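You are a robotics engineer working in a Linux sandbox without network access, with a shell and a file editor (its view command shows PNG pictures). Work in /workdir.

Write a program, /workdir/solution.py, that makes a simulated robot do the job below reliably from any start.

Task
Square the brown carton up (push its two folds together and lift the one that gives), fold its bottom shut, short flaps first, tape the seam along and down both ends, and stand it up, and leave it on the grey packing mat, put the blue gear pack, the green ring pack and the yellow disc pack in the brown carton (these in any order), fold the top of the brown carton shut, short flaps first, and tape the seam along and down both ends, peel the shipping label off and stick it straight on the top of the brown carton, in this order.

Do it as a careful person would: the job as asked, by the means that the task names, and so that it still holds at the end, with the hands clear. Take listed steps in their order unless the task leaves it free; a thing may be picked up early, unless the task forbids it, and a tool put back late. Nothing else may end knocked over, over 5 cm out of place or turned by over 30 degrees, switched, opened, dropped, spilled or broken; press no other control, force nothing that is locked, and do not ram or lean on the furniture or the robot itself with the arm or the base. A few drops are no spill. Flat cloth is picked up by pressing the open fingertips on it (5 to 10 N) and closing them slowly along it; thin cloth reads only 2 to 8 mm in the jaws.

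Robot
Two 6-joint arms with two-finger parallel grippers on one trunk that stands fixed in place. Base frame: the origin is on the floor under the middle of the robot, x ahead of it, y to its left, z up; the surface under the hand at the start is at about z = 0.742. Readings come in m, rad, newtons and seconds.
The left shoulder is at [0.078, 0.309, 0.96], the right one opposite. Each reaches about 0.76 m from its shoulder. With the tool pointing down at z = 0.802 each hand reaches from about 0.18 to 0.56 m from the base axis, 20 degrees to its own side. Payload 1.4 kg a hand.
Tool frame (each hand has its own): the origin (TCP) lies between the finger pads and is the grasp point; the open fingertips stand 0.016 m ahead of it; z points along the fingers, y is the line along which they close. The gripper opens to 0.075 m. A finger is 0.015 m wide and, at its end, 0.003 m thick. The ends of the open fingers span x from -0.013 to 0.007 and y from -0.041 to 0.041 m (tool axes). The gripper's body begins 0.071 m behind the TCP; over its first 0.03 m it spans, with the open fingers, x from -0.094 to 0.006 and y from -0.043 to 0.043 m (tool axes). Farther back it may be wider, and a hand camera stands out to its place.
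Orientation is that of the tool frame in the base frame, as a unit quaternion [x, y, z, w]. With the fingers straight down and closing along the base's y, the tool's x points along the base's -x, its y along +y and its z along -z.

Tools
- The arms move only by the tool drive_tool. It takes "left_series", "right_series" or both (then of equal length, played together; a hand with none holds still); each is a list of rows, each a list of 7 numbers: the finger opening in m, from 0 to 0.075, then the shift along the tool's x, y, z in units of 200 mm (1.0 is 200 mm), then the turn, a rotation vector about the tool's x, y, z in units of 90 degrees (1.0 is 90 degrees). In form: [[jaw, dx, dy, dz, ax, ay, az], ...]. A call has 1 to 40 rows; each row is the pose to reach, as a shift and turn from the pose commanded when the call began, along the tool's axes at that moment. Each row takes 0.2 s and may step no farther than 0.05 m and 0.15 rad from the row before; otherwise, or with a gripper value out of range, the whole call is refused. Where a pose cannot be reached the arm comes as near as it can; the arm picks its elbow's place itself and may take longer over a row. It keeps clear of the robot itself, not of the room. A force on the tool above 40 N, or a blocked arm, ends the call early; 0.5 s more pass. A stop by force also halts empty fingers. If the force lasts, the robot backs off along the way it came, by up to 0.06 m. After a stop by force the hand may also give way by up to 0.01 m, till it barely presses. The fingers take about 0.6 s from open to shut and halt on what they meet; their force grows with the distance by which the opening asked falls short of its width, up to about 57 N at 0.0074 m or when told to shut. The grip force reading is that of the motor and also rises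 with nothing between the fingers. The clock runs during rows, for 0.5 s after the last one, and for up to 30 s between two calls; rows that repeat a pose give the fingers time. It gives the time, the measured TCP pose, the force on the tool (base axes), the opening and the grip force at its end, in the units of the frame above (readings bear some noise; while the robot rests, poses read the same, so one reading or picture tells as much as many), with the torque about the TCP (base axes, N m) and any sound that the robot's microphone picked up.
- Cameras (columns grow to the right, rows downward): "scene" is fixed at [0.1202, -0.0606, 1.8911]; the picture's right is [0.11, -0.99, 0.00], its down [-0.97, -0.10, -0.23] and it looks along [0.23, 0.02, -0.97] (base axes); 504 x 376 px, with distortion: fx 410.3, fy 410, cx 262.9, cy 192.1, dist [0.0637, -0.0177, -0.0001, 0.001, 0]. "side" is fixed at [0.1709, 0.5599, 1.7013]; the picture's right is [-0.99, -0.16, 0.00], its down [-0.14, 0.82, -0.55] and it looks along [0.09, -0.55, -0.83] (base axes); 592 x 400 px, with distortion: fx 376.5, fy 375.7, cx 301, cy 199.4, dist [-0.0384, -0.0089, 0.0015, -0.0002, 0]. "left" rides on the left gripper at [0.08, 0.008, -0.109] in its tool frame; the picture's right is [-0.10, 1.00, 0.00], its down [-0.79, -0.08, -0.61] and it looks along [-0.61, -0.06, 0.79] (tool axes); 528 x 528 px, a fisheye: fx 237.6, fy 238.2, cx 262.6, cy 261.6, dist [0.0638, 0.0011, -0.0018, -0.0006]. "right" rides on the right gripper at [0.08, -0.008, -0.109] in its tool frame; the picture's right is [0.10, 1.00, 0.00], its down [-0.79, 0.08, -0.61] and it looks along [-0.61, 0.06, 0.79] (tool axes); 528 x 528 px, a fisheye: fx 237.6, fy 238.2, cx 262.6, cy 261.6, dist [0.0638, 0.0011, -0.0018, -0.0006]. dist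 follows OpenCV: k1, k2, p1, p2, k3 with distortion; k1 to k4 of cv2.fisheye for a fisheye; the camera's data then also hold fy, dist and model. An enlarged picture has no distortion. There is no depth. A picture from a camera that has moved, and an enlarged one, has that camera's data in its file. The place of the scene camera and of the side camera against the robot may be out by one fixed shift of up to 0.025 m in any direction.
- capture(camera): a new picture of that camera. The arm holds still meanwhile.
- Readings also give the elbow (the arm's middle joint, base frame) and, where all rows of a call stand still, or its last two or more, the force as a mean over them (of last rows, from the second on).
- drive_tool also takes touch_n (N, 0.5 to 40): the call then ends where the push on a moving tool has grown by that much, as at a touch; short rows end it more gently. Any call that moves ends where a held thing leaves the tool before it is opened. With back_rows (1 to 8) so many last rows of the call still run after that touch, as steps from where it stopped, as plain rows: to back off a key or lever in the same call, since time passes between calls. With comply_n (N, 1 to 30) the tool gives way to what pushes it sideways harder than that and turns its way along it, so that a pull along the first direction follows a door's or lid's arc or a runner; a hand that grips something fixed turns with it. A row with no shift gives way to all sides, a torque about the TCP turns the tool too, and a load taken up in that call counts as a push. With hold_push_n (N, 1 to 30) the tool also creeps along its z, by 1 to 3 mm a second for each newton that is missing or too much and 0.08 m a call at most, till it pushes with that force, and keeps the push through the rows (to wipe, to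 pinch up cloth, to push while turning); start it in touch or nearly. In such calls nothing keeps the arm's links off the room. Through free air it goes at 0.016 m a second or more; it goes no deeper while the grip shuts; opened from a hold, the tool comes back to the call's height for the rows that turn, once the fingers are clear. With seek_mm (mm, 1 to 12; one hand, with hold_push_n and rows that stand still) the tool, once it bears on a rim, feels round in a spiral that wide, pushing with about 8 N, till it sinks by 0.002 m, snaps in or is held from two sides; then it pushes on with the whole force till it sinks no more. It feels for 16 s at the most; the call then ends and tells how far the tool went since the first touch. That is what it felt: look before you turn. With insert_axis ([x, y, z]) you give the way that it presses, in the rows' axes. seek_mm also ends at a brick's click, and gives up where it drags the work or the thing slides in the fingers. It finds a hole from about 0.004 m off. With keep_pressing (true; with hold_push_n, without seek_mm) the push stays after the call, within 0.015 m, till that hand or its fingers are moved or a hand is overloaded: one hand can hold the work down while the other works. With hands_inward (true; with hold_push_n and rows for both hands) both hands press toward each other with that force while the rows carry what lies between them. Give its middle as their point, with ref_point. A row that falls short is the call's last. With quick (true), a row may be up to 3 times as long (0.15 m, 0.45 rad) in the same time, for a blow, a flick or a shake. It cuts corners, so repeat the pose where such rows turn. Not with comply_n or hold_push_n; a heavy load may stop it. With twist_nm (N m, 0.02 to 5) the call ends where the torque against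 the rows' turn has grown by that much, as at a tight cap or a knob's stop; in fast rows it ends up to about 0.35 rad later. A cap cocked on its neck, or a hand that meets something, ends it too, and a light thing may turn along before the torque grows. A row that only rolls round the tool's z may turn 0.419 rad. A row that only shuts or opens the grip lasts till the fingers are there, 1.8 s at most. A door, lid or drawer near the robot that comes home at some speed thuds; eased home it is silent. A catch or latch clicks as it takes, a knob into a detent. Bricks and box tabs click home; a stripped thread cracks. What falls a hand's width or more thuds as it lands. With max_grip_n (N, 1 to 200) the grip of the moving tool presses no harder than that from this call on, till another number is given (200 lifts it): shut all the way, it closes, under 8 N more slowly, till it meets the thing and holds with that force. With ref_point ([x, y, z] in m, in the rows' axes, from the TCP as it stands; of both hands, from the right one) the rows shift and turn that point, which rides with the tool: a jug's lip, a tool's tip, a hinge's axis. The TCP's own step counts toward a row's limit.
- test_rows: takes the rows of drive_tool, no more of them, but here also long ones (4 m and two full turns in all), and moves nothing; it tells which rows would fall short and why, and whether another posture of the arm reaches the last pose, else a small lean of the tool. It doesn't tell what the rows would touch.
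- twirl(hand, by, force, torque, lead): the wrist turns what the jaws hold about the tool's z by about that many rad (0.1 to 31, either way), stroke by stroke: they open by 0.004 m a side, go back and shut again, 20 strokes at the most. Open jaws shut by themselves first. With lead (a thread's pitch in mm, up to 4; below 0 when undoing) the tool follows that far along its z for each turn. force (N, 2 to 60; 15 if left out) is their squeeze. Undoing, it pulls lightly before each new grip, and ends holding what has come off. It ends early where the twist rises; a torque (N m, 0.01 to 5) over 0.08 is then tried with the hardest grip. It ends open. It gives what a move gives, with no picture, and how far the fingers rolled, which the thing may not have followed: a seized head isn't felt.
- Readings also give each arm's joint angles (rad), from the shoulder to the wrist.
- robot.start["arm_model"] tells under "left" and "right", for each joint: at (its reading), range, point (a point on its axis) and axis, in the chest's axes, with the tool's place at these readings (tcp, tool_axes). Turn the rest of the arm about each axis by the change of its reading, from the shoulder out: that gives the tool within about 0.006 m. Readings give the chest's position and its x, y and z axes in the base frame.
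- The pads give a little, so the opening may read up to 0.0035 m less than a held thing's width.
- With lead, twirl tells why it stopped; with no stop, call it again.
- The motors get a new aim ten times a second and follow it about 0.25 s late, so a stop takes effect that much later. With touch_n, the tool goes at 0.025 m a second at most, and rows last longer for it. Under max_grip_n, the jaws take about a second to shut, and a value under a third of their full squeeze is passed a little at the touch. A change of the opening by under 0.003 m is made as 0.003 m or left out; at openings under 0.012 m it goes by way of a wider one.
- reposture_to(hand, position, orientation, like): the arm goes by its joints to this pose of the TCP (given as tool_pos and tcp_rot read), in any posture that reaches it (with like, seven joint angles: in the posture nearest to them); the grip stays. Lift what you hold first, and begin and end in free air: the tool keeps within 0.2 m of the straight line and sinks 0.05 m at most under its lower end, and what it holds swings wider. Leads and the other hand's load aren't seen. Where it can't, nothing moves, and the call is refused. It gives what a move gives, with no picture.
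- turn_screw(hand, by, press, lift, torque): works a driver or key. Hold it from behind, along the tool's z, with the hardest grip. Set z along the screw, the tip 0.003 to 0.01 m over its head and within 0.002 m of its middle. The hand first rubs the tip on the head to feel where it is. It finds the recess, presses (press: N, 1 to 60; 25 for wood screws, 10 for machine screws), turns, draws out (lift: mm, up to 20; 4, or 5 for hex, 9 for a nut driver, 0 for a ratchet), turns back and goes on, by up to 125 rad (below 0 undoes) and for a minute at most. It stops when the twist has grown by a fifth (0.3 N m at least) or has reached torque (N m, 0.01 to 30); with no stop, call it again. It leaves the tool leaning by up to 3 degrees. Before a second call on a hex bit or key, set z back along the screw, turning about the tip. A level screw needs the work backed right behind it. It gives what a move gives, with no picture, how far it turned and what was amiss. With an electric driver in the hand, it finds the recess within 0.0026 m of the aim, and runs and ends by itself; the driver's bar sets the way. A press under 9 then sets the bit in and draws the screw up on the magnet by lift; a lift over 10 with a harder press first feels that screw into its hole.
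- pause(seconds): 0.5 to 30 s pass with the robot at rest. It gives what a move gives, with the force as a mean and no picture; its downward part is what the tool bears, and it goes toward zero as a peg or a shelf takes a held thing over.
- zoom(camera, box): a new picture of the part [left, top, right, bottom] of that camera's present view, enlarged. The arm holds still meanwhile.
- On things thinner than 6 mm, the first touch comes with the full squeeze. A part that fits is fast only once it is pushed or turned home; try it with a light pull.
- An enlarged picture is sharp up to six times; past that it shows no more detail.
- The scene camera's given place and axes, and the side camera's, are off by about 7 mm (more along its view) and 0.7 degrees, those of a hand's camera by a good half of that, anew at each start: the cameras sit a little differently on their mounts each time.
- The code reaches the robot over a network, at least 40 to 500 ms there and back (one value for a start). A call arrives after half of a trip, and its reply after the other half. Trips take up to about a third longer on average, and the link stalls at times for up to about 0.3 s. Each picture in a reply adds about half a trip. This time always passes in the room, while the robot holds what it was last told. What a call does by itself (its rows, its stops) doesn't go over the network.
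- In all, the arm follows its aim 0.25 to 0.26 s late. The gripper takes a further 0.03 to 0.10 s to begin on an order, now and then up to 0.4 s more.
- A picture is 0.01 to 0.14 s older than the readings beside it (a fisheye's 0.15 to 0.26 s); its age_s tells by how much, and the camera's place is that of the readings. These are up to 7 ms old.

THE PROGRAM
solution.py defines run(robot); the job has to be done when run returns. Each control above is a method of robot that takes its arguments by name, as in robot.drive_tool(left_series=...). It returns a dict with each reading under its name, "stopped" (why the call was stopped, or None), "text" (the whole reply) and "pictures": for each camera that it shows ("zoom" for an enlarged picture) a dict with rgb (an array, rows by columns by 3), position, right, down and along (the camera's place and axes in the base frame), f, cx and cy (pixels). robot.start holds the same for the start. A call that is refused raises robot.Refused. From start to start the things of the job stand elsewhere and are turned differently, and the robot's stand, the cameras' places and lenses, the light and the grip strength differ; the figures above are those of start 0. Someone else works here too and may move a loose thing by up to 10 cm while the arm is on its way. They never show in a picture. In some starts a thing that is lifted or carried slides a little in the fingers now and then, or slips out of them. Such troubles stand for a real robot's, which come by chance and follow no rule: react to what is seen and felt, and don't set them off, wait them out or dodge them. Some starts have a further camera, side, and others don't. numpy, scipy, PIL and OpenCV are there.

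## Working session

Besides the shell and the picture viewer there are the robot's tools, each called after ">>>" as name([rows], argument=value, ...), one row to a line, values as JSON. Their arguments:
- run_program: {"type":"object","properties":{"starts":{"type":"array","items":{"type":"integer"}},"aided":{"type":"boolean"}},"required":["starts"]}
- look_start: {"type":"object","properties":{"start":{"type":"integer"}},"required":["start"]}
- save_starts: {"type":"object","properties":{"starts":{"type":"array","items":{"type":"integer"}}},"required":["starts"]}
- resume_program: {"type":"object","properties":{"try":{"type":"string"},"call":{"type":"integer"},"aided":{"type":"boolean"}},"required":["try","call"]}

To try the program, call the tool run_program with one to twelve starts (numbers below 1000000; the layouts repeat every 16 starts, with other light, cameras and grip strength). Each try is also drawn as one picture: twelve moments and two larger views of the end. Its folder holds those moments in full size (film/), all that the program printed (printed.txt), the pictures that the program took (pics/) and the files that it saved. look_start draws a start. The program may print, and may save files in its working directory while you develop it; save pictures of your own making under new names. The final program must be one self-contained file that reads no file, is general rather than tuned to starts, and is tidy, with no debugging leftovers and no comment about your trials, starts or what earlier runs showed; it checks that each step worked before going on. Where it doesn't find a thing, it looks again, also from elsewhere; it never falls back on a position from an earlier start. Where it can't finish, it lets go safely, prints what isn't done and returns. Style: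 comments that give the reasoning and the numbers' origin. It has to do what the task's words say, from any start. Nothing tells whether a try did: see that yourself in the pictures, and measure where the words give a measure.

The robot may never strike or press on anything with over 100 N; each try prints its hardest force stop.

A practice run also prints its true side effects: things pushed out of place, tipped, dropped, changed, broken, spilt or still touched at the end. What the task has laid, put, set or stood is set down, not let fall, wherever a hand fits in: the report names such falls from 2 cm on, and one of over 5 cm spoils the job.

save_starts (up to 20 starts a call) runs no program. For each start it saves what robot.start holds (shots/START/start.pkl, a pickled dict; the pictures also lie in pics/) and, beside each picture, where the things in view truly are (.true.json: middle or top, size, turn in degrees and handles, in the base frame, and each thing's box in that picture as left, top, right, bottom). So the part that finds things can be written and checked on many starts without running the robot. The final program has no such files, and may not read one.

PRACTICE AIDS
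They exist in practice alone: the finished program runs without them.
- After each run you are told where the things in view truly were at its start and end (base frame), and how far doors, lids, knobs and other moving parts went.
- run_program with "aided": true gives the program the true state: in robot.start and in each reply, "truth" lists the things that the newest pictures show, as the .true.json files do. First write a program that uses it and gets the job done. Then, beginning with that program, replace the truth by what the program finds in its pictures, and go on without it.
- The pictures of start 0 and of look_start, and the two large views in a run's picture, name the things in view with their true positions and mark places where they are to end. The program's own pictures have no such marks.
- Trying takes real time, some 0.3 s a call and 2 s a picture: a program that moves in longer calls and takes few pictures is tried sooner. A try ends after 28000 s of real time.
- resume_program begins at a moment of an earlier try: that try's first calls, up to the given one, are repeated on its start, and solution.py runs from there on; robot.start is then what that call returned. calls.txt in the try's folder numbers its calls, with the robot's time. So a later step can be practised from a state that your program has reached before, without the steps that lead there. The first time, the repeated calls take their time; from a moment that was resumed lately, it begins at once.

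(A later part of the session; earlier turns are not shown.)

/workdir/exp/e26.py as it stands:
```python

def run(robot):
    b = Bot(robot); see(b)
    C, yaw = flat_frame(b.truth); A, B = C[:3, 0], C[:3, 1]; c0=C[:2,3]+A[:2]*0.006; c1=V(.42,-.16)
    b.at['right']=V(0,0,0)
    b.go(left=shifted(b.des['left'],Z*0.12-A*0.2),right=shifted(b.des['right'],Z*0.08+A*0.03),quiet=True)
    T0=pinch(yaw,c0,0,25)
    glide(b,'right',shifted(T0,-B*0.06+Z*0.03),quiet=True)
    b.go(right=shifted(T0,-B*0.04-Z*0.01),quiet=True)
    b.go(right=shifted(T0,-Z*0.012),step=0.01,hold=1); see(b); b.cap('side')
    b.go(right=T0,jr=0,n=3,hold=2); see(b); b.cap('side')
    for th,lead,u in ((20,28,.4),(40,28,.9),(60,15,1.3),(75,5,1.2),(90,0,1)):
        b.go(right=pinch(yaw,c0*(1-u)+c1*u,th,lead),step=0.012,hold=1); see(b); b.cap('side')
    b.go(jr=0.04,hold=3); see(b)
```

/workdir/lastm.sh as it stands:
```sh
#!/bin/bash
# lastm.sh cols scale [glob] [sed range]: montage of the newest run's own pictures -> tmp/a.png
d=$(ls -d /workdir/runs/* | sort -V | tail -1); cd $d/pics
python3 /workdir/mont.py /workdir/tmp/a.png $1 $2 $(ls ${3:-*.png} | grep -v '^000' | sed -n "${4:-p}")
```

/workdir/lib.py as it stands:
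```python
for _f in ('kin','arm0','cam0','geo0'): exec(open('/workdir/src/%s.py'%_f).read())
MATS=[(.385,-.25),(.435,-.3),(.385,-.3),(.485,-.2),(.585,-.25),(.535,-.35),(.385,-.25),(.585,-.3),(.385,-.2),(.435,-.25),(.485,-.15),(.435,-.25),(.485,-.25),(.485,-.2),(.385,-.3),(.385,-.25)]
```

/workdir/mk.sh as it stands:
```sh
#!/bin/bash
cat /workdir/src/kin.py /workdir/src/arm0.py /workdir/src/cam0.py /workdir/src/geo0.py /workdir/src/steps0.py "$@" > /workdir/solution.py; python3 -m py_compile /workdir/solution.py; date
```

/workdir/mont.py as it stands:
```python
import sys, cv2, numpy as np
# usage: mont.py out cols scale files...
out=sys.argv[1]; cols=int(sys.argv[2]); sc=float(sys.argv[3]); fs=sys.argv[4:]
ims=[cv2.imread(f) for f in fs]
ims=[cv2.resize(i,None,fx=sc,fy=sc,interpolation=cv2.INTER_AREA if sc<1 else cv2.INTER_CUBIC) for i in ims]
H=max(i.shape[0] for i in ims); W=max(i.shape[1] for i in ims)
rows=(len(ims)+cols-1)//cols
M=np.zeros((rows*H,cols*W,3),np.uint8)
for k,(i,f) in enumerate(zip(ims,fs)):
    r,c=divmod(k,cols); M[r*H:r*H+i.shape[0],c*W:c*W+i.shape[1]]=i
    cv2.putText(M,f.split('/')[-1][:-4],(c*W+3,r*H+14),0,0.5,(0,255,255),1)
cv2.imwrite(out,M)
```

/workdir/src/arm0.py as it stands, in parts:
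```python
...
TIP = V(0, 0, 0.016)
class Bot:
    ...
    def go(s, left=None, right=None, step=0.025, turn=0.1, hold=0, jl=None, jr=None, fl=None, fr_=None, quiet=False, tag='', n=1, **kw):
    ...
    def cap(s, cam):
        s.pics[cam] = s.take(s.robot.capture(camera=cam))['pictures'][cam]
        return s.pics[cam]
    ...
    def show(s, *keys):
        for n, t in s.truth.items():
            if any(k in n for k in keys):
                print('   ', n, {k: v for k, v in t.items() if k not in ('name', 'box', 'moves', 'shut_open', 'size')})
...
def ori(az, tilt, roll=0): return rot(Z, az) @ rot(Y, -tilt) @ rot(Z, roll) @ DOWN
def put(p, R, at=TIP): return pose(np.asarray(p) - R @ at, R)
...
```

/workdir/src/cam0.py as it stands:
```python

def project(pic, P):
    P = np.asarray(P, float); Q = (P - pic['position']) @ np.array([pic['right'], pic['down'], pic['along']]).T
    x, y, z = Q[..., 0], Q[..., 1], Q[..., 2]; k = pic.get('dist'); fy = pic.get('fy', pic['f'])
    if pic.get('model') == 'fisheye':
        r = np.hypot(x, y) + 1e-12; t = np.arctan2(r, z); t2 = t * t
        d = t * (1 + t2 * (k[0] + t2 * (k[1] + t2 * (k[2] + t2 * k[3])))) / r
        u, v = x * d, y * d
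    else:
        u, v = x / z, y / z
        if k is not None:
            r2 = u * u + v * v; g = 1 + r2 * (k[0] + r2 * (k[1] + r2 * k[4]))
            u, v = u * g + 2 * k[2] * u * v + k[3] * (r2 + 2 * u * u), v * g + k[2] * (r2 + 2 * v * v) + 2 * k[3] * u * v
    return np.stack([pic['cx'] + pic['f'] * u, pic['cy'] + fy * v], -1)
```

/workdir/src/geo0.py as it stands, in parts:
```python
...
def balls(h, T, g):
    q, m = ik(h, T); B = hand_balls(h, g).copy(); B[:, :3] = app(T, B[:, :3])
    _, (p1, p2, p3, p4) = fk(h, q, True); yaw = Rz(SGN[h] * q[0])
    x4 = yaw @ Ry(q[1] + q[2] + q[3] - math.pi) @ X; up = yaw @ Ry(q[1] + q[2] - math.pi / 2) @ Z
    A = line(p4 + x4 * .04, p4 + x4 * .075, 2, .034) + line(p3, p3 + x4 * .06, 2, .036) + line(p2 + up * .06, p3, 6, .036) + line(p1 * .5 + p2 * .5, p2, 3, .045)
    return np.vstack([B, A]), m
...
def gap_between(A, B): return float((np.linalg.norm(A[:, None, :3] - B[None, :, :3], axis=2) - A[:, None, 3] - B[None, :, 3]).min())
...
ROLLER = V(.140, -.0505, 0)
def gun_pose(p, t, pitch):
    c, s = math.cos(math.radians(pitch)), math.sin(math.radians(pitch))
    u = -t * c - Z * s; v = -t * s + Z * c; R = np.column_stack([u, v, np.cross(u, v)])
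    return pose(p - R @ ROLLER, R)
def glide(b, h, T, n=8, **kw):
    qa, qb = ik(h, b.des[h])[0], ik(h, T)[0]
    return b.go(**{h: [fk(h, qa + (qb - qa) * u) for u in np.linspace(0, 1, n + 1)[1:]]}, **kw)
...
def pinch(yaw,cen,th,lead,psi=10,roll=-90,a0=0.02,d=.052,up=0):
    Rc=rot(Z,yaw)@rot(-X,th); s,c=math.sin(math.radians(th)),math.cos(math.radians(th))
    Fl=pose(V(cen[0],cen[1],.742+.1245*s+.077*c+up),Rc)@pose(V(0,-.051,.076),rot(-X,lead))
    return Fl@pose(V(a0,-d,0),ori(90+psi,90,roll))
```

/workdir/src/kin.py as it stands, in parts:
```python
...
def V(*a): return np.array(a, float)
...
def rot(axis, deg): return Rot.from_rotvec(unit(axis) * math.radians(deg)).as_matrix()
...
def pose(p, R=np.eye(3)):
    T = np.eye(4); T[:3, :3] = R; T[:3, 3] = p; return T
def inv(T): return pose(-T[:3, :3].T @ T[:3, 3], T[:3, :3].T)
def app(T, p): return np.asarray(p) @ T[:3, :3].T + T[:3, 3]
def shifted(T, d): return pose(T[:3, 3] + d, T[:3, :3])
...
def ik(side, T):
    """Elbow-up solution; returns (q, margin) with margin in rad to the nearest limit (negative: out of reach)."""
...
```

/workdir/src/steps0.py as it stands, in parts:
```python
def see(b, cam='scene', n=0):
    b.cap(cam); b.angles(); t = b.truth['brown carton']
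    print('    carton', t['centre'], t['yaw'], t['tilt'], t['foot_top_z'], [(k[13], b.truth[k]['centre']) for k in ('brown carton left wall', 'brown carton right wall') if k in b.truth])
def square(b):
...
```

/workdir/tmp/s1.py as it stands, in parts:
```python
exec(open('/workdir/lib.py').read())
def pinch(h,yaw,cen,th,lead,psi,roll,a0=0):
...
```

View /workdir/tmp/a.png

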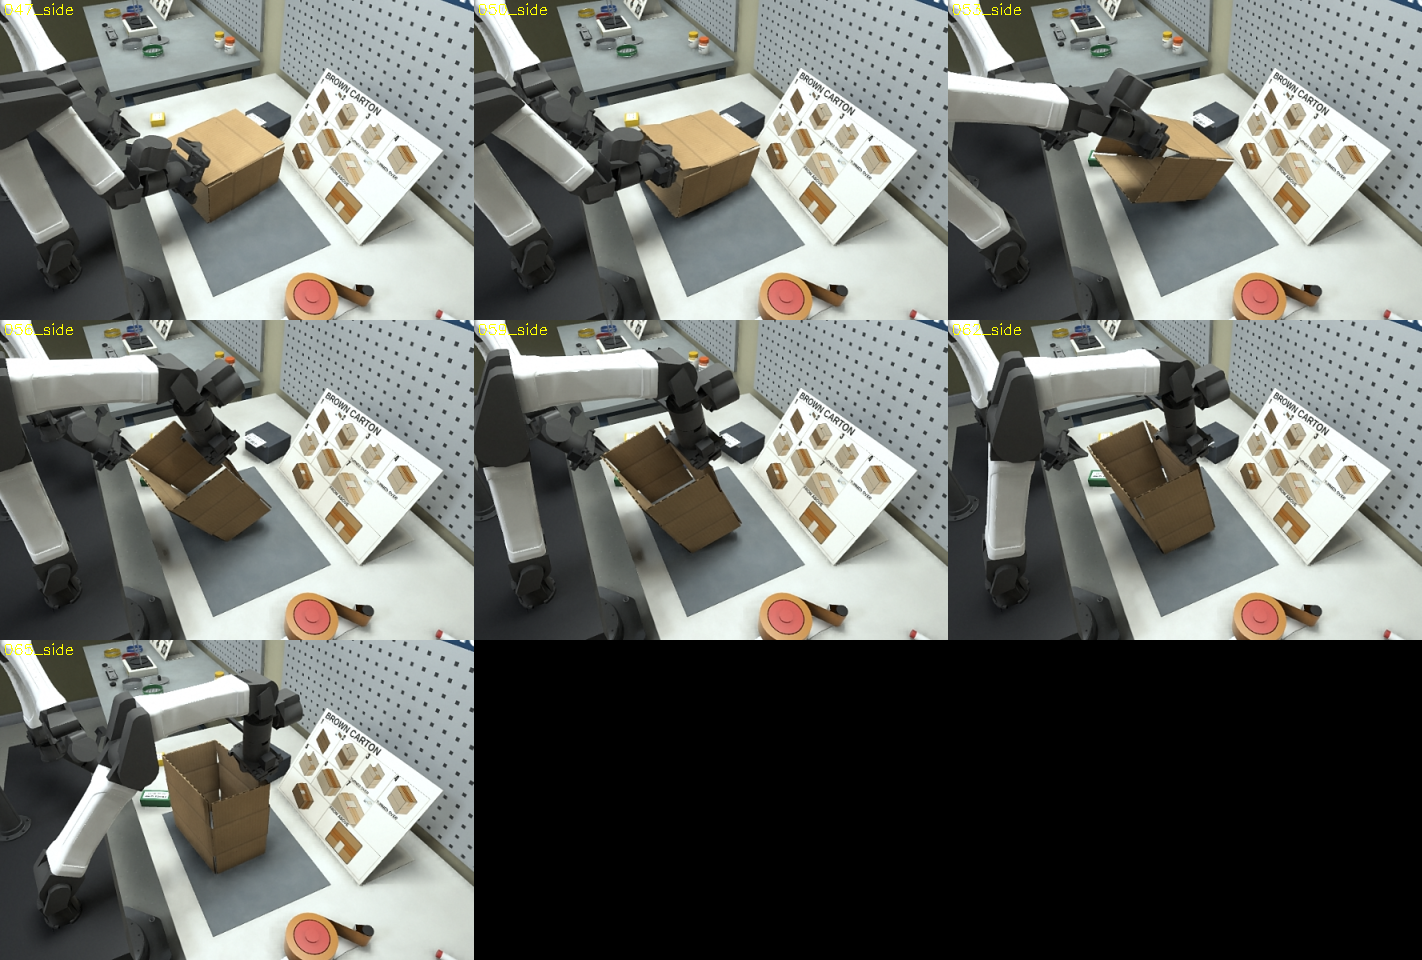

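```bash
cd /workdir
tail -3 runs/042_start19/calls.txt | cut -c1-150
cat >> src/steps0.py <<'E'

def box_frame(b):
    """centre of the standing carton on the rim plane is not known from one entry: front wall middle + half width"""
    t=b.truth['brown carton']; R=rot(Z,t['yaw']); p=V(*t['centre'])+R@V(0,.0765,0); p[2]=.742
    return pose(p,R), t['yaw']
E
cat > exp/e27.py <<'E'

def run(robot):
    b = Bot(robot); b.cap('scene')
    C, yaw = box_frame(b); C[:2,3]=(.4465,-.1505); A, B = C[:3, 0], C[:3, 1]; P=lambda a,bb,z: app(C,V(a,bb,z))
    b.at['right']=b.at['left']=TIP
    T=b.des['right']; b.go(right=pose(T[:3,3]+Z*0.055,rot(B+0*A,0)@rot(-A,-15)@T[:3,:3]),quiet=True)
    def fl(s,th,r=.06,off=0.008):
        t=math.radians(th); n=V(-math.cos(t),0,math.sin(t)); d=V(math.sin(t),0,math.cos(t))
        p=V(-.111,0,.1735)+d*r+n*off; p[0]*=s
        return put(app(C,p),ori(yaw+(0 if s>0 else 160),45-th*15/135,0))
    print([round(ik(h,fl(s,th))[1],2) for h,s in (('left',1),('right',-1)) for th in (0,45,90,135)])
    b.go(left=shifted(b.des['left'],Z*0.05),quiet=True,jr=0)
    glide(b,'right',shifted(fl(-1,0,.06,.04),Z*0.06),quiet=True)
    glide(b,'left',shifted(fl(1,0,.06,.04),Z*0.06),quiet=True)
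    b.go(left=fl(1,0,.06,.03),right=fl(-1,0,.06,.03),quiet=True)
    for ths in ((0,15,30),(45,60,75,90),(105,120,135)):
        b.go(left=[fl(1,t) for t in ths],right=[fl(-1,t) for t in ths],step=0.008,hold=1); see(b); b.cap('side')
    b.go(left=shifted(b.des['left'],Z*0.12),right=shifted(b.des['right'],Z*0.12),quiet=True); see(b); b.cap('side')
    robot.pause(seconds=5); see(b)
E
sed -i "s/\[(k\[13\], b.truth\[k\]\['centre'\]) for k in ('brown carton left wall', 'brown carton right wall') if k in b.truth\])/)/" src/steps0.py
./mk.sh exp/e27.py
```

```text
54 78.5 s capture
55 80.2 s drive_tool
56 80.4 s capture
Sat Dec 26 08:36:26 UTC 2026
```

>>> resume_program(try="042_start19", call=56, aided=true)

```text
start 19: the program ran to its end; ended at 114 s after 20 calls; force stops 0; side effects: none; picture: runs/043_start19/film.png
truly, at the start (base frame, m): brown carton middle [0.476, -0.088, 0.744], turned -76.0 degrees; grey packing mat top [0.485, -0.2, 0.742], turned -90.0 degrees; blue gear pack middle [0.498, 0.085, 0.754], turned -175.0 degrees; brown carton inside top [0.432, -0.099, 0.82], turned -76.0 degrees; green ring pack middle [0.328, 0.078, 0.755], turned 153.0 degrees; yellow disc pack middle [0.386, 0.29, 0.754], turned -104.0 degrees; shipping label middle [0.665, 0.059, 0.815], turned -75.0 degrees; brown carton left bottom flap middle [0.385, -0.074, 0.75], turned to 0.0 degrees (shut 90.0, open 0.0); brown carton front bottom flap middle [0.389, -0.109, 0.744], turned to 0.0 degrees (shut 90.0, open 0.0); brown carton left wall middle [0.467, -0.054, 0.75], turned to 2.0 degrees (shut 90.0, open 0.0); brown carton back bottom flap middle [0.425, -0.255, 0.753], turned to 0.0 degrees (shut 90.0, open 0.0); brown carton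 right bottom flap middle [0.437, -0.288, 0.746], turned to -0.0 degrees (shut 90.0, open 0.0); brown carton back wall middle [0.511, -0.234, 0.753], turned to 178.0 degrees (shut 90.0, open 0.0); brown carton left top flap middle [0.55, -0.034, 0.75], turned to 0.0 degrees (shut 90.0, open 0.0); brown carton front top flap middle [0.562, -0.067, 0.744], turned to 0.0 degrees (shut 90.0, open 0.0); brown carton right wall middle [0.519, -0.268, 0.746], turned to 2.0 degrees (shut 90.0, open 0.0)
truly, at the end (base frame, m): brown carton middle [0.376, -0.168, 0.868], turned -79.0 degrees; grey packing mat top [0.485, -0.2, 0.742], turned -90.0 degrees; blue gear pack middle [0.498, 0.085, 0.754], turned -175.0 degrees; brown carton inside top [0.451, -0.153, 0.913], turned -79.0 degrees; green ring pack middle [0.328, 0.078, 0.755], turned 153.0 degrees; yellow disc pack middle [0.386, 0.29, 0.754], turned -104.0 degrees; shipping label middle [0.665, 0.059, 0.815], turned -75.0 degrees; brown carton left bottom flap middle [0.436, -0.079, 0.934], turned to 59.8 degrees (shut 90.0, open 0.0); brown carton right bottom flap middle [0.468, -0.231, 0.93], turned to 67.5 degrees (shut 90.0, open 0.0); brown carton front bottom flap middle [0.375, -0.168, 0.957], turned to -1.4 degrees (shut 90.0, open 0.0); brown carton back bottom flap middle [0.529, -0.144, 0.957], turned to -1.4 degrees (shut 90.0, open 0.0); brown carton left wall middle [0.431, -0.046, 0.868], turned to 87.4 degrees (shut 90.0, open 0.0); brown carton right wall middle [0.474, -0.266, 0.868], turned to 87.4 degrees (shut 90.0, open 0.0); brown carton back wall middle [0.528, -0.145, 0.868], turned to 92.6 degrees (shut 90.0, open 0.0); brown carton left top flap middle [0.431, -0.047, 0.784], turned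 to 1.3 degrees (shut 90.0, open 0.0); brown carton right top flap middle [0.473, -0.266, 0.784], turned to -0.0 degrees (shut 90.0, open 0.0)
truly, parts that move: brown carton left bottom flap turns from 90 (shut) to 0 (open) degrees: 0 at the start, 0 to 113.2 on the way, 59.8 at the end; brown carton front bottom flap turns from 90 (shut) to 0 (open) degrees: 0 at the start, -6.3 to 0 on the way, -1.4 at the end; brown carton left wall turns from 90 (shut) to 0 (open) degrees: 2 at the start, 2 to 87.4 on the way, 87.4 at the end; brown carton back bottom flap turns from 90 (shut) to 0 (open) degrees: 0 at the start, -12.2 to 7.1 on the way, -1.4 at the end; brown carton right bottom flap turns from 90 (shut) to 0 (open) degrees: -0 at the start, -0 to 126.2 on the way, 67.5 at the end; brown carton back wall turns from 90 (shut) to 0 (open) degrees: 178 at the start, 92.6 to 178 on the way, 92.6 at the end; brown carton left top flap turns from 90 (shut) to 0 (open) degrees: 0 at the start, 0 to 1.3 on the way, 1.3 at the end; brown carton front top flap turns from 90 (shut) to 0 (open) degrees: 0 at the start, 0 to 2.9 on the way, 1.6 at the end
resumed 80.4 0.0025000000000001054 /workdir/runs/042_start19/state.pkl 80.2
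[np.float64(0.85), 0.51, 0.35, 0.42, np.float64(0.13), np.float64(0.31), np.float64(0.49), np.float64(0.6)]
  !! reach right -0.302 [-0.2339  0.6884  0.6913  1.8384  0.7883 -1.6792]
  !! reach right -0.166 [-0.2115  0.5602  1.1484  1.4873  0.7869 -1.6478]
t98.5  l [0.430 -0.036 0.979] e [2 18 -5] [3 1 2] push [0 -4 -1] F [-3 6 -2] g0.0
t98.5  r [0.468 -0.263 0.977] e [6 -15 -6] [-3 -0 -1] push [-0 3 -0] F [5 -5 2] g0.0
    ang lb=11 fb=-0 bb=1 rb=11 lt=1 ft=1 rt=-0 bt=1 lw=83 bw=97 rw=83
    carton [0.371, -0.155, 0.868] -79.0 90 [0.818, 0.919]
t101.8  l [0.443 -0.066 0.955] e [8 26 18] [2 -1 3] push [1 -7 -7] F [-4 10 5] g0.0
t101.8  r [0.469 -0.226 0.951] e [15 -17 14] [-2 -3 -2] push [1 5 -8] F [1 -7 13] g0.0
    ang lb=54 fb=-6 bb=-8 rb=58 lt=1 ft=1 rt=-0 bt=1 lw=83 bw=97 rw=83
    carton [0.377, -0.155, 0.868] -79.0 90 [0.818, 0.919]
t104.6  l [0.451 -0.089 0.914] e [18 -8 22] [-3 -5 1] push [-1 -0 -3] F [1 -0 5] g0.0
t104.6  r [0.463 -0.220 0.896] e [5 -0 3] [1 -1 0] push [-0 0 -2] F [-0 2 4] g0.0
    ang lb=113 fb=-1 bb=-1 rb=126 lt=1 ft=1 rt=-0 bt=1 lw=87 bw=93 rw=87
    carton [0.378, -0.167, 0.868] -79.0 90 [0.818, 0.919]
  !! reach left -0.125 [ 0.7459  0.9999  0.2402  1.4658  1.2706 -0.566 ]
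    ang lb=60 fb=-1 bb=-1 rb=68 lt=1 ft=2 rt=-0 bt=1 lw=87 bw=93 rw=87
    carton [0.376, -0.168, 0.868] -79.0 90 [0.818, 0.919]
    ang lb=60 fb=-1 bb=-1 rb=68 lt=1 ft=2 rt=-0 bt=1 lw=87 bw=93 rw=87
    carton [0.376, -0.168, 0.868] -79.0 90 [0.818, 0.919]
```

```bash
cd /workdir && ./lastm.sh 2 0.9 '*side.png'
```

```text
(no output)
```

View /workdir/tmp/a.png

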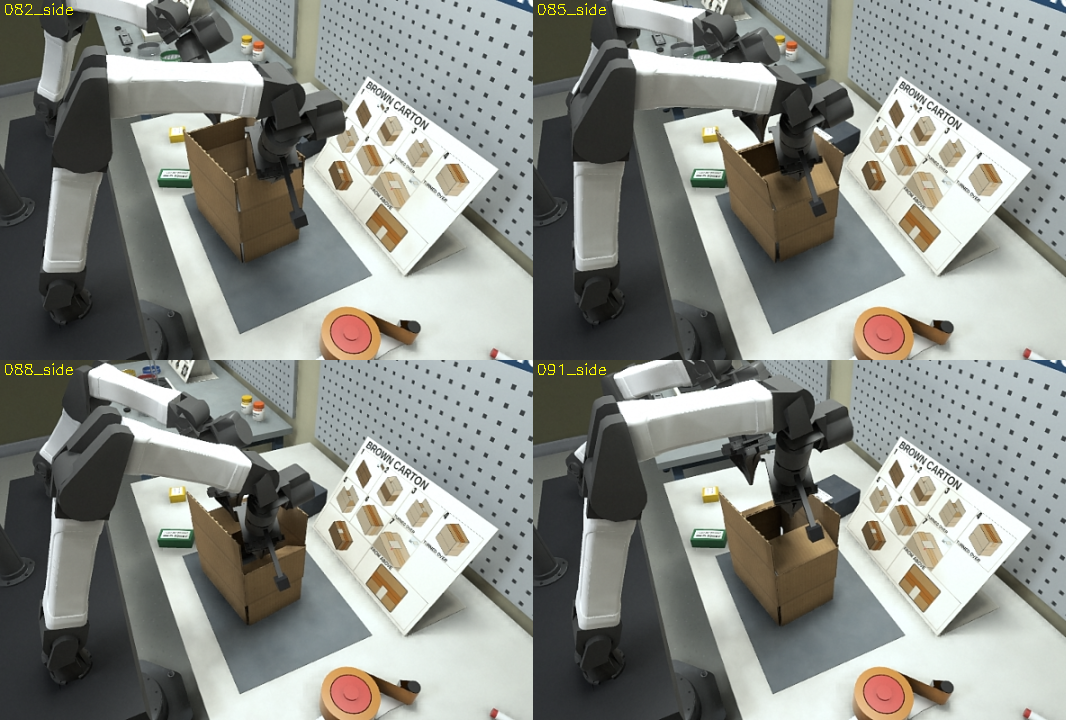

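```bash
cd /workdir && tail -2 runs/043_start19/calls.txt | cut -c1-150
cat > exp/e28.py <<'E'

def run(robot):
    b = Bot(robot); b.cap('scene')
    C, yaw = box_frame(b); A, B = C[:3, 0], C[:3, 1]; P=lambda a,bb,z: app(C,V(a,bb,z))
    b.at['right']=b.at['left']=V(.006,0,.016)
    def fl(s,th,r=.06,off=0.003):
        t=math.radians(th); n=V(-math.cos(t),0,math.sin(t)); d=V(math.sin(t),0,math.cos(t))
        p=V(-.111,0,.1735)+d*r+n*off; p[0]*=s
        return put(app(C,p),ori(yaw+(0 if s>0 else 170),min(40,170-th) if s>0 else min(25,165-th),0),V(.006,0,.016))
    def up(): b.go(left=[fl(1,t) for t in (120,90,50)],right=[fl(-1,t) for t in (120,90,50)],quiet=True); see(b)
    b.go(left=fl(1,50),right=fl(-1,50),quiet=True)
    b.go(left=[fl(1,t) for t in (70,90,110,125)],right=[fl(-1,t) for t in (70,90,110,125)],step=0.008,hold=1); see(b)
    robot.pause(seconds=8); see(b); up()
    b.go(left=[fl(1,t) for t in (70,90,110,125,140,155)],right=[fl(-1,t) for t in (70,90,110,125,140,155)],step=0.008,hold=1); see(b); b.cap('side')
    b.go(fl=-A*4,fr_=A*4,n=2,hold=1); see(b)
    b.go(fl=A*0,fr_=A*0,quiet=True); up(); b.cap('side')
E
./mk.sh exp/e28.py
```

```text
75 113.4 s pause
76 113.6 s capture
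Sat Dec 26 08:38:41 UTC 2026
```

>>> resume_program(try="043_start19", call=76, aided=true)

```text
start 19: the program ran to its end; ended at 142 s after 17 calls; force stops 0; side effects: none; picture: runs/044_start19/film.png
truly, at the start (base frame, m): brown carton middle [0.476, -0.088, 0.744], turned -76.0 degrees; grey packing mat top [0.485, -0.2, 0.742], turned -90.0 degrees; blue gear pack middle [0.498, 0.085, 0.754], turned -175.0 degrees; brown carton inside top [0.432, -0.099, 0.82], turned -76.0 degrees; green ring pack middle [0.328, 0.078, 0.755], turned 153.0 degrees; yellow disc pack middle [0.386, 0.29, 0.754], turned -104.0 degrees; shipping label middle [0.665, 0.059, 0.815], turned -75.0 degrees; brown carton left bottom flap middle [0.385, -0.074, 0.75], turned to 0.0 degrees (shut 90.0, open 0.0); brown carton front bottom flap middle [0.389, -0.109, 0.744], turned to 0.0 degrees (shut 90.0, open 0.0); brown carton left wall middle [0.467, -0.054, 0.75], turned to 2.0 degrees (shut 90.0, open 0.0); brown carton back bottom flap middle [0.425, -0.255, 0.753], turned to 0.0 degrees (shut 90.0, open 0.0); brown carton right bottom flap middle [0.437, -0.288, 0.746], turned to -0.0 degrees (shut 90.0, open 0.0); brown carton back wall middle [0.511, -0.234, 0.753], turned to 178.0 degrees (shut 90.0, open 0.0); brown carton left top flap middle [0.55, -0.034, 0.75], turned to 0.0 degrees (shut 90.0, open 0.0); brown carton front top flap middle [0.562, -0.067, 0.744], turned to 0.0 degrees (shut 90.0, open 0.0); brown carton right wall middle [0.519, -0.268, 0.746], turned to 2.0 degrees (shut 90.0, open 0.0)
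truly, at the end (base frame, m): brown carton middle [0.373, -0.161, 0.868], turned -78.0 degrees; blue gear pack middle [0.498, 0.085, 0.754], turned -175.0 degrees; brown carton inside top [0.448, -0.144, 0.913], turned -78.0 degrees; green ring pack middle [0.328, 0.078, 0.755], turned 153.0 degrees; yellow disc pack middle [0.386, 0.29, 0.754], turned -104.0 degrees; shipping label middle [0.665, 0.059, 0.815], turned -75.0 degrees; brown carton left bottom flap middle [0.431, -0.074, 0.904], turned to 106.7 degrees (shut 90.0, open 0.0); brown carton right bottom flap middle [0.467, -0.221, 0.904], turned to 107.1 degrees (shut 90.0, open 0.0); brown carton front bottom flap middle [0.372, -0.161, 0.957], turned to -1.4 degrees (shut 90.0, open 0.0); brown carton left wall middle [0.425, -0.038, 0.868], turned to 87.3 degrees (shut 90.0, open 0.0); brown carton back bottom flap middle [0.526, -0.134, 0.957], turned to -1.4 degrees (shut 90.0, open 0.0); brown carton right wall middle [0.473, -0.257, 0.868], turned to 87.3 degrees (shut 90.0, open 0.0); brown carton back wall middle [0.525, -0.134, 0.868], turned to 92.7 degrees (shut 90.0, open 0.0); brown carton left top flap middle [0.425, -0.039, 0.784], turned to 1.3 degrees (shut 90.0, open 0.0); brown carton right top flap middle [0.473, -0.257, 0.784], turned to -0.0 degrees (shut 90.0, open 0.0); brown carton front top flap middle [0.374, -0.161, 0.78], turned to 1.4 degrees (shut 90.0, open 0.0)
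truly, parts that move: brown carton left bottom flap turns from 90 (shut) to 0 (open) degrees: 0 at the start, 0 to 172 on the way, 106.7 at the end; brown carton front bottom flap turns from 90 (shut) to 0 (open) degrees: 0 at the start, -6.3 to 0 on the way, -1.4 at the end; brown carton left wall turns from 90 (shut) to 0 (open) degrees: 2 at the start, 2 to 87.6 on the way, 87.3 at the end; brown carton back bottom flap turns from 90 (shut) to 0 (open) degrees: 0 at the start, -7.5 to 1.4 on the way, -1.4 at the end; brown carton right bottom flap turns from 90 (shut) to 0 (open) degrees: -0 at the start, -0 to 164.7 on the way, 107.1 at the end; brown carton back wall turns from 90 (shut) to 0 (open) degrees: 178 at the start, 92.4 to 178 on the way, 92.7 at the end; brown carton left top flap turns from 90 (shut) to 0 (open) degrees: 0 at the start, 0 to 1.3 on the way, 1.3 at the end; brown carton front top flap turns from 90 (shut) to 0 (open) degrees: 0 at the start, 0 to 1.7 on the way, 1.4 at the end
resumed 113.6 0.12240939794831546 /workdir/runs/043_start19/state.pkl 107.0
t118.6  l [0.444 -0.099 0.911] e [6 -10 11] [-3 -2 -1] push [-0 1 -1] F [4 -4 4] g0.0
t118.6  r [0.465 -0.212 0.905] e [3 2 4] [-0 -1 0] push [-0 -0 -1] F [0 1 4] g0.0
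    ang lb=113 fb=-1 bb=-1 rb=116 lt=1 ft=2 rt=-0 bt=1 lw=88 bw=92 rw=88
    carton [0.377, -0.168, 0.868] -79.0 90 [0.818, 0.919]
    ang lb=113 fb=-1 bb=-1 rb=117 lt=1 ft=2 rt=-0 bt=1 lw=88 bw=92 rw=88
    carton [0.377, -0.168, 0.868] -79.0 90 [0.818, 0.919]
    ang lb=68 fb=-1 bb=-1 rb=68 lt=1 ft=2 rt=-0 bt=1 lw=87 bw=93 rw=87
    carton [0.377, -0.168, 0.868] -79.0 90 [0.818, 0.919]
  !! reach left -0.035 [ 0.7822  1.2505  0.2402  1.4328  1.4249 -0.5806]
t134.7  l [0.440 -0.080 0.888] e [5 -6 8] [-3 -1 -1] push [-1 1 -5] F [-0 2 5] g0.0
t134.7  r [0.461 -0.230 0.877] e [-6 1 -3] [-0 2 1] push [1 -0 0] F [-5 -0 -2] g0.0
    ang lb=145 fb=-1 bb=-1 rb=150 lt=1 ft=2 rt=-0 bt=1 lw=88 bw=92 rw=88
    carton [0.377, -0.168, 0.868] -79.0 90 [0.818, 0.919]
  !! reach left -0.035 [ 0.7822  1.2505  0.2402  1.4328  1.4249 -0.5806]
t136.7  l [0.426 -0.056 0.854] e [-9 18 -25] [4 3 -0] push [-2 4 5] F [3 -4 3] g0.0
t136.7  r [0.464 -0.238 0.876] e [-3 -7 -3] [-2 1 0] push [1 -3 -0] F [-2 3 -1] g0.0
    ang lb=172 fb=-1 bb=-1 rb=165 lt=1 ft=2 rt=-0 bt=1 lw=87 bw=93 rw=87
    carton [0.376, -0.16, 0.875] -78.0 90 [0.818, 0.932]
  !! reach left -0.035 [ 0.7822  1.2505  0.2402  1.4328  1.4249 -0.5806]
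    ang lb=107 fb=-1 bb=-1 rb=107 lt=1 ft=2 rt=-0 bt=1 lw=87 bw=93 rw=87
    carton [0.373, -0.161, 0.868] -78.0 90 [0.818, 0.919]
```

```bash
cd /workdir
tail -1 runs/044_start19/calls.txt
cat > tmp/s3.py <<'E'
exec(open('/workdir/lib.py').read())
def path(c,taz,zt,p0=100,p1=60,p2=35):
    t=rot(Z,taz)@X; c=V(c[0],c[1],zt)
    return [gun_pose(c-t*.124-Z*.05,t,p0),gun_pose(c-t*.11+Z*.012,t,p0-15),gun_pose(c+Z*.012,t,p1),gun_pose(c+t*.11+Z*.012,t,p1-15),gun_pose(c+t*.124-Z*.05,t,p2)]
for c in ((.42,-.18),(.505,-.22)):
  print(c)
  for flip in (0,180):
    for tau in (-30,0,25,50):
      for u0 in (-.06,-.12):
        Tg=put(V(u0,-.017,-.018),ori(0,tau,flip)); out=[]
        for taz in range(0,360,15):
            m=min(ik('right',G@Tg)[1] for zt in (.921,.848) for G in path(c,taz,zt))
            if m>0: out.append('%d:%.2f'%(taz,m))
        if out: print(' ',flip,tau,u0,' '.join(out))
print('pick')
for flip in (0,180):
  for tau in (-30,0,15,25,40,50):
    for u0 in (-.06,-.12):
      print(flip,tau,u0,[round(float(ik('right',pose(V(m[0]-.016,m[1]-.341,.769),rot(Z,10))@put(V(u0,-.017,-.018),ori(0,tau,flip)))[1]),2) for m in ((.385,-.2),(.385,-.3),(.435,-.3),(.485,-.2),(.535,-.35),(.585,-.3))])
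E
python3 tmp/s3.py
```

```text
93 141.3 s capture
(0.42, -0.18)
  180 0 -0.06 75:0.03 90:0.21 105:0.32 120:0.13
  180 0 -0.12 75:0.14 90:0.36 105:0.48 120:0.36 135:0.23
  180 25 -0.06 105:0.29 120:0.38 135:0.48
  180 25 -0.12 105:0.17 120:0.32 135:0.14
(0.505, -0.22)
  180 0 -0.06 75:0.33 90:0.45 105:0.32 120:0.11
  180 0 -0.12 90:0.54 105:0.52 120:0.33 135:0.21
  180 25 -0.06 90:0.11 105:0.44 120:0.43
  180 25 -0.12 105:0.37 120:0.01
pick
0 -30 -0.06 [0.29, -0.13, -0.42, -0.34, -1.53, -1.69]
0 -30 -0.12 [0.5, 0.29, -0.12, 0.04, -1.11, -1.23]
0 0 -0.06 [0.85, 0.63, 0.34, 0.6, -0.72, -0.79]
0 0 -0.12 [0.94, 0.72, 0.62, 0.74, -0.38, -0.39]
0 15 -0.06 [1.07, 0.83, 0.68, 0.93, -0.33, -0.34]
0 15 -0.12 [0.92, 0.79, 0.81, 1.01, -0.04, 0.02]
0 25 -0.06 [0.99, 0.87, 0.89, 1.13, -0.09, -0.05]
0 25 -0.12 [0.85, 0.72, 0.84, 1.09, 0.16, 0.27]
0 40 -0.06 [0.87, 0.8, 0.89, 0.97, 0.23, 0.34]
0 40 -0.12 [0.73, 0.62, 0.77, 0.92, 0.42, 0.61]
0 50 -0.06 [0.71, 0.68, 0.71, 0.81, 0.42, 0.58]
0 50 -0.12 [0.64, 0.54, 0.68, 0.74, 0.56, 0.77]
180 -30 -0.06 [-0.28, -0.11, -0.19, -0.41, -1.02, -1.12]
180 -30 -0.12 [-0.14, 0.02, -0.08, -0.32, -0.64, -0.7]
180 0 -0.06 [0.01, 0.15, 0.06, -0.18, -0.23, -0.22]
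180 0 -0.12 [0.18, 0.29, 0.18, -0.06, 0.04, -0.07]
180 15 -0.06 [0.13, 0.25, 0.14, -0.1, 0.02, -0.11]
180 15 -0.12 [0.31, 0.4, 0.28, 0.04, 0.13, -0.01]
180 25 -0.06 [0.19, 0.31, 0.19, -0.07, 0.05, -0.1]
180 25 -0.12 [0.4, 0.47, 0.34, 0.09, 0.16, 0.01]
180 40 -0.06 [0.27, 0.38, 0.23, -0.05, 0.05, -0.11]
180 40 -0.12 [0.52, 0.57, 0.41, 0.14, 0.19, 0.02]
180 50 -0.06 [0.32, 0.42, 0.24, -0.08, 0.02, -0.16]
180 50 -0.12 [0.62, 0.65, 0.46, 0.15, 0.19, -0.01]
```

```bash
cd /workdir && cat exp/e20.py | head -40; ls exp; grep -l ROLLER exp/* ; cat > tmp/s4.py <<'E'
exec(open('/workdir/lib.py').read())
Tg=put(V(-.045,-.017,-.018),ori(0,10,180)); Tu=put(V(-.06,-.017,-.018),ori(0,25,0))
for dy in (20,30,45,60):
    G=pose(V(.469,-.541,.769),rot(Z,10+dy)); print(dy,[round(float(ik('right',shifted(G@T,Z*z))[1]),2) for T in (Tu,Tg) for z in (0,.06)])
C=pose(V(.449,-.1475,.742),rot(Z,-78)); A,B=C[:3,0],C[:3,1]; yaw=-78
def fl(s,th,r=.06,off=0.004):
    t=math.radians(th); n=V(0,-math.cos(t),math.sin(t)); d=V(0,math.sin(t),math.cos(t))
    p=V(-.04,-.0765,.1775)+d*r+n*off; p[:2]*=s
    return put(app(C,p),ori(yaw+(0 if s>0 else 165),50,0))
for th in (0,45,100):
    a,ma=balls('left',fl(1,th),0); c,mc=balls('right',fl(-1,th),0); print(th,ma,mc,gap_between(a,c))
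E
python3 tmp/s4.py
```

```text
def run(robot):
    b = Bot(robot); Tg=pose(V(-.045,-.017,0))@pose(V(0,0,0),rot(Y,5))@pose(V(.045,.017,0))@b.mem['Tg']; b.mem['Tg']=Tg
    b.mass['right']=(0.4,app(inv(Tg),V(0.01,0,0))); b.at['right']=app(inv(Tg),ROLLER)
    H=lambda p,ph: gun_pose(p,Y,ph)@Tg
    def see(s=0.16,l=1):
        r=app(b.T['right'],b.at['right']); print('   roller',r,b.M['right'], b.truth["red tape gun"]["tilt"])
        if l: b.zoom_at('left',r,s)
        else: b.zoom_at('scene',r,0.3)
    b.cap('left'); b.cap('scene')
    p=V(0.40,-0.32,0.765)
    for ph,F in ((60,5),(60,12),(90,8),(30,6)):
        b.go(right=H(p+Z*0.02,ph),hold=1,quiet=True)
        b.go(right=H(p-Z*0.003,ph),fr_=V(0,0,-F),step=0.004,hold=6); see()
        b.go(right=H(p-Z*0.003+Y*0.05,ph),step=0.005,hold=1)
        b.go(right=H(p+Z*0.02+Y*0.05,ph),fr_=V(0,0,0),step=0.005,hold=1); see(l=0)
e1.py
e10.py
e11.py
e12.py
e13.py
e14.py
e15.py
e16.py
e17.py
e18.py
e19.py
e2.py
e20.py
e21.py
e22.py
e23.py
e24.py
e25.py
e26.py
e27.py
e28.py
e3.py
e4.py
e5.py
e6.py
e7.py
e8.py
e9.py
exp/e20.py
20 [0.83, 0.68, 0.23, 0.23]
30 [0.63, 0.52, 0.4, 0.4]
45 [0.35, 0.25, 0.35, 0.27]
60 [0.04, -0.17, 0.04, -0.05]
0 1.0340974332604558 0.022341502537513325 0.10861672326644714
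45 0.8928717210686749 0.24930489193657146 0.05381305545750513
100 1.0032380813437147 0.48102045208039046 0.0525864073950654
```

```bash
cd /workdir && cat > exp/e29.py <<'E'

def run(robot):
    b = Bot(robot); b.cap('scene')
    C, yaw = box_frame(b); A, B = C[:3, 0], C[:3, 1]; P=lambda a,bb,z: app(C,V(a,bb,z))
    b.at['right']=b.at['left']=TIP
    def fl(s,th,r=.06,off=0.004):
        t=math.radians(th); n=V(0,-math.cos(t),math.sin(t)); d=V(0,math.sin(t),math.cos(t))
        p=V(-.03,-.0765,.1775)+d*r+n*off; p[:2]*=s
        return put(app(C,p),ori(yaw+(0 if s>0 else 155),55,0))
    for h,s in (('left',1),('right',-1)):
        b.go(**{h:put(P(-s*.09,0,.27),fl(s,0)[:3,:3])},quiet=True)
    b.go(left=[shifted(fl(1,0,off=.025),Z*.04),fl(1,0,off=.025)],right=[shifted(fl(-1,0,off=.025),Z*.04),fl(-1,0,off=.025)],hold=1); see(b)
    for ths in ((0,15,30,45),(60,75,90,105)):
        b.go(left=[fl(1,t) for t in ths],right=[fl(-1,t) for t in ths],step=0.008,hold=1); see(b); b.cap('side')
    b.go(left=[fl(1,t,off=.015) for t in (60,25)],right=[fl(-1,t,off=.015) for t in (60,25)],quiet=True); see(b); b.cap('side')
    b.go(left=put(P(-.15,0,.28),ori(yaw,55,0)),right=shifted(b.des['right'],Z*.02+A*.15),jl=.075,quiet=True)
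    Tg=put(V(-.045,-.017,-.018),ori(0,10,180)); Tu=put(V(-.06,-.017,-.018),ori(0,25,0))
    G0=pose(V(.469,-.541,.769),rot(Z,10)); G1=pose(V(.45,-.541,.769),rot(Z,45))
    b.go(jr=.06,quiet=True); glide(b,'right',shifted(G0@Tu,Z*.08),quiet=True)
    b.go(right=G0@Tu,step=0.015,hold=1); b.go(jr=0,hold=3)
    b.mass['right']=(0.38,app(inv(Tu),V(0.01,0,0)))
    b.go(right=[shifted(G0@Tu,Z*.025),shifted(G1@Tu,Z*.025),G1@Tu],step=0.01,hold=1)
    b.mass['right']=(0,TIP); b.go(jr=.06,hold=3,quiet=True); b.go(right=shifted(G1@Tu,Z*.08),quiet=True)
    glide(b,'right',shifted(G1@Tg,Z*.08),quiet=True); b.cap('scene'); b.cap('side'); b.show('gun'); t=b.truth['red tape gun']
    G1=pose(V(*t['centre']),rot(Z,t['yaw']))
    b.go(right=shifted(G1@Tg,Z*.03),quiet=True); b.go(right=G1@Tg,step=0.01,hold=1); b.go(jr=0,hold=3)
    b.mass['right']=(0.38,app(inv(Tg),V(0.01,0,0))); b.mem['Tg']=Tg; b.mem['G1']=G1
    b.go(right=shifted(G1@Tg,Z*.1),step=0.015,hold=1); b.cap('side'); b.show('gun')
    b.at['right']=app(inv(Tg),ROLLER)
    glide(b,'right',gun_pose(P(.2,0,.15),-A,95)@Tg,hold=1); b.cap('side'); b.show('gun')
    C, yaw = box_frame(b); A, B = C[:3, 0], C[:3, 1]
    b.go(left=[put(P(-.07,0,z),ori(yaw,55,0),V(.006,0,.016)) for z in (.27,.22,.178)],step=.01,quiet=True)
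    b.go(fl=-Z*6,n=2,hold=1); see(b); b.cap('side')
E
./mk.sh exp/e29.py
```

```text
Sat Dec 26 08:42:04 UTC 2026
```

>>> resume_program(try="044_start19", call=93, aided=true)

```text
start 19: the program ran to its end; ended at 205 s after 36 calls; force stops 0; side effects: pk carton is still touched; pk carton front bottom is still touched; pk gun is still touched; picture: runs/045_start19/film.png
truly, at the start (base frame, m): brown carton middle [0.476, -0.088, 0.744], turned -76.0 degrees; grey packing mat top [0.485, -0.2, 0.742], turned -90.0 degrees; blue gear pack middle [0.498, 0.085, 0.754], turned -175.0 degrees; brown carton inside top [0.432, -0.099, 0.82], turned -76.0 degrees; green ring pack middle [0.328, 0.078, 0.755], turned 153.0 degrees; yellow disc pack middle [0.386, 0.29, 0.754], turned -104.0 degrees; shipping label middle [0.665, 0.059, 0.815], turned -75.0 degrees; brown carton left bottom flap middle [0.385, -0.074, 0.75], turned to 0.0 degrees (shut 90.0, open 0.0); brown carton front bottom flap middle [0.389, -0.109, 0.744], turned to 0.0 degrees (shut 90.0, open 0.0); brown carton left wall middle [0.467, -0.054, 0.75], turned to 2.0 degrees (shut 90.0, open 0.0); brown carton back bottom flap middle [0.425, -0.255, 0.753], turned to 0.0 degrees (shut 90.0, open 0.0); brown carton right bottom flap middle [0.437, -0.288, 0.746], turned to -0.0 degrees (shut 90.0, open 0.0); brown carton back wall middle [0.511, -0.234, 0.753], turned to 178.0 degrees (shut 90.0, open 0.0); brown carton left top flap middle [0.55, -0.034, 0.75], turned to 0.0 degrees (shut 90.0, open 0.0); brown carton front top flap middle [0.562, -0.067, 0.744], turned to 0.0 degrees (shut 90.0, open 0.0); brown carton right wall middle [0.519, -0.268,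 0.746], turned to 2.0 degrees (shut 90.0, open 0.0)
truly, at the end (base frame, m): brown carton middle [0.43, -0.112, 0.868], turned -109.0 degrees; blue gear pack middle [0.498, 0.085, 0.754], turned -175.0 degrees; brown carton inside top [0.503, -0.137, 0.913], turned -109.0 degrees; green ring pack middle [0.328, 0.078, 0.755], turned 153.0 degrees; yellow disc pack middle [0.386, 0.29, 0.754], turned -104.0 degrees; shipping label middle [0.665, 0.059, 0.815], turned -75.0 degrees; brown carton left bottom flap middle [0.527, -0.066, 0.912], turned to 95.4 degrees (shut 90.0, open 0.0); red tape gun middle [0.499, -0.402, 1.02], turned 98.0 degrees; brown carton left wall middle [0.539, -0.03, 0.868], turned to 90.5 degrees (shut 90.0, open 0.0); brown carton front bottom flap middle [0.437, -0.114, 0.956], turned to 11.6 degrees (shut 90.0, open 0.0); brown carton back bottom flap middle [0.554, -0.153, 0.949], turned to 37.4 degrees (shut 90.0, open 0.0); brown carton back wall middle [0.576, -0.16, 0.868], turned to 89.5 degrees (shut 90.0, open 0.0); brown carton right bottom flap middle [0.479, -0.206, 0.914], turned to 91.0 degrees (shut 90.0, open 0.0); brown carton left top flap middle [0.539, -0.031, 0.783], turned to 1.2 degrees (shut 90.0, open 0.0); brown carton front top flap middle [0.429, -0.111, 0.78], turned to -1.6 degrees (shut 90.0, open 0.0); brown carton right wall middle [0.467, -0.242, 0.868], turned to 90.5 degrees (shut 90.0, open 0.0)
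truly, parts that move: brown carton left bottom flap turns from 90 (shut) to 0 (open) degrees: 0 at the start, 0 to 172 on the way, 95.4 at the end; brown carton front bottom flap turns from 90 (shut) to 0 (open) degrees: 0 at the start, -1.4 to 27.3 on the way, 11.6 at the end; brown carton left wall turns from 90 (shut) to 0 (open) degrees: 2 at the start, 2 to 92.4 on the way, 90.5 at the end; brown carton back bottom flap turns from 90 (shut) to 0 (open) degrees: 0 at the start, -1.4 to 74.7 on the way, 37.4 at the end; brown carton right bottom flap turns from 90 (shut) to 0 (open) degrees: -0 at the start, -0 to 164.7 on the way, 91 at the end; brown carton back wall turns from 90 (shut) to 0 (open) degrees: 178 at the start, 87.6 to 178 on the way, 89.5 at the end; brown carton left top flap turns from 90 (shut) to 0 (open) degrees: 0 at the start, 0 to 1.3 on the way, 1.2 at the end; brown carton front top flap turns from 90 (shut) to 0 (open) degrees: 0 at the start, -3.8 to 1.7 on the way, -1.6 at the end
[0 0 0] push [-0 0 0] F [1 0 2] g0.0
t147.4  r [0.551 -0.163 0.989] e [1 3 0] [0 0 0] push [-0 -1 1] F [7 -1 2] g0.0
    ang lb=106 fb=-1 bb=0 rb=106 lt=1 ft=2 rt=-0 bt=1 lw=87 bw=93 rw=87
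    carton [0.373, -0.161, 0.868] -78.0 90 [0.818, 0.919]
t150.5  l [0.381 -0.119 0.986] e [-22 -9 12] [-2 2 -3] push [3 1 -1] F [-8 5 3] g0.0
t150.5  r [0.513 -0.180 0.990] e [25 -0 16] [0 -8 1] push [-4 -1 -1] F [9 1 4] g0.0
    ang lb=96 fb=17 bb=17 rb=91 lt=1 ft=2 rt=-0 bt=0 lw=92 bw=88 rw=92
    carton [0.367, -0.161, 0.868] -88.0 90 [0.818, 0.919]
t153.7  l [0.402 -0.130 0.959] e [-20 -23 42] [-6 -0 -6] push [5 -1 -6] F [-5 2 9] g0.0
t153.7  r [0.490 -0.179 0.943] e [22 5 26] [3 -8 2] push [-2 0 -5] F [2 -0 6] g0.0
    ang lb=96 fb=27 bb=75 rb=91 lt=1 ft=-4 rt=-0 bt=15 lw=92 bw=88 rw=92
    carton [0.388, -0.16, 0.868] -88.0 91 [0.818, 0.919]
    ang lb=96 fb=12 bb=38 rb=91 lt=1 ft=-1 rt=-0 bt=2 lw=89 bw=91 rw=89
    carton [0.392, -0.139, 0.868] -95.0 90 [0.818, 0.919]
  !! reach right -0.362 [-0.2723  1.068   0.2402  1.8981  0.6123 -1.6498]
  !! reach right -0.362 [-0.2723  1.068   0.2402  1.8981  0.6123 -1.6498]
  !! reach right -0.328 [-0.715   0.5788  1.6191  0.6581  1.2363 -0.841 ]
t166.4  r [0.404 -0.569 0.767] e [-2 0 1] [0 1 -0] push [1 -0 -1] F [-0 -0 1] g60.4
t168.3  r [0.405 -0.570 0.767] e [-2 -1 1] [0 0 -1] push [1 -0 -1] F [1 -1 4] g21.8
t172.1  r [0.416 -0.602 0.771] e [2 -1 6] [-0 -0 0] push [0 -0 -2] F [-0 0 -2] g21.8
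    red tape gun {'centre': [0.452, -0.545, 0.769], 'yaw': 44.0, 'tilt': 0, 'foot_top_z': [0.74, 0.798], 'handles': [[0.396, -0.622, 0.769]]}
t185.9  r [0.431 -0.592 0.768] e [2 -2 1] [-0 0 -0] push [0 -0 0] F [1 1 2] g59.8
t187.7  r [0.430 -0.591 0.767] e [1 -1 1] [0 0 -1] push [0 -0 -0] F [0 -0 6] g21.8
t190.2  r [0.427 -0.590 0.857] e [-3 0 -10] [1 2 -1] push [-0 -0 3] F [1 0 -7] g21.8
    red tape gun {'centre': [0.453, -0.549, 0.855], 'yaw': 42.0, 'tilt': 1, 'foot_top_z': [0.823, 0.887], 'handles': [[0.395, -0.624, 0.856]]}
t197.9  r [0.504 -0.390 1.069] e [2 -1 -7] [0 1 0] push [-0 -0 1] F [4 -2 -2] g21.8
    red tape gun {'centre': [0.5, -0.403, 1.021], 'yaw': 98.0, 'tilt': 90, 'foot_top_z': [0.861, 1.18], 'handles': [[0.498, -0.397, 1.116]]}
  !! reach left -0.372 [ 0.4719  1.1608  0.3659  1.3032  0.6468 -1.1871]
t204.5  l [0.491 -0.050 0.932] e [-12 -2 -2] [-1 3 -1] push [1 1 -7] F [2 -1 7] g75.0
    ang lb=95 fb=12 bb=37 rb=91 lt=1 ft=-2 rt=-0 bt=2 lw=90 bw=90 rw=90
    carton [0.43, -0.112, 0.868] -109.0 90 [0.818, 0.919]
```

```bash
cd /workdir && ./lastm.sh 3 0.8 '*side.png'
```

```text
(no output)
```

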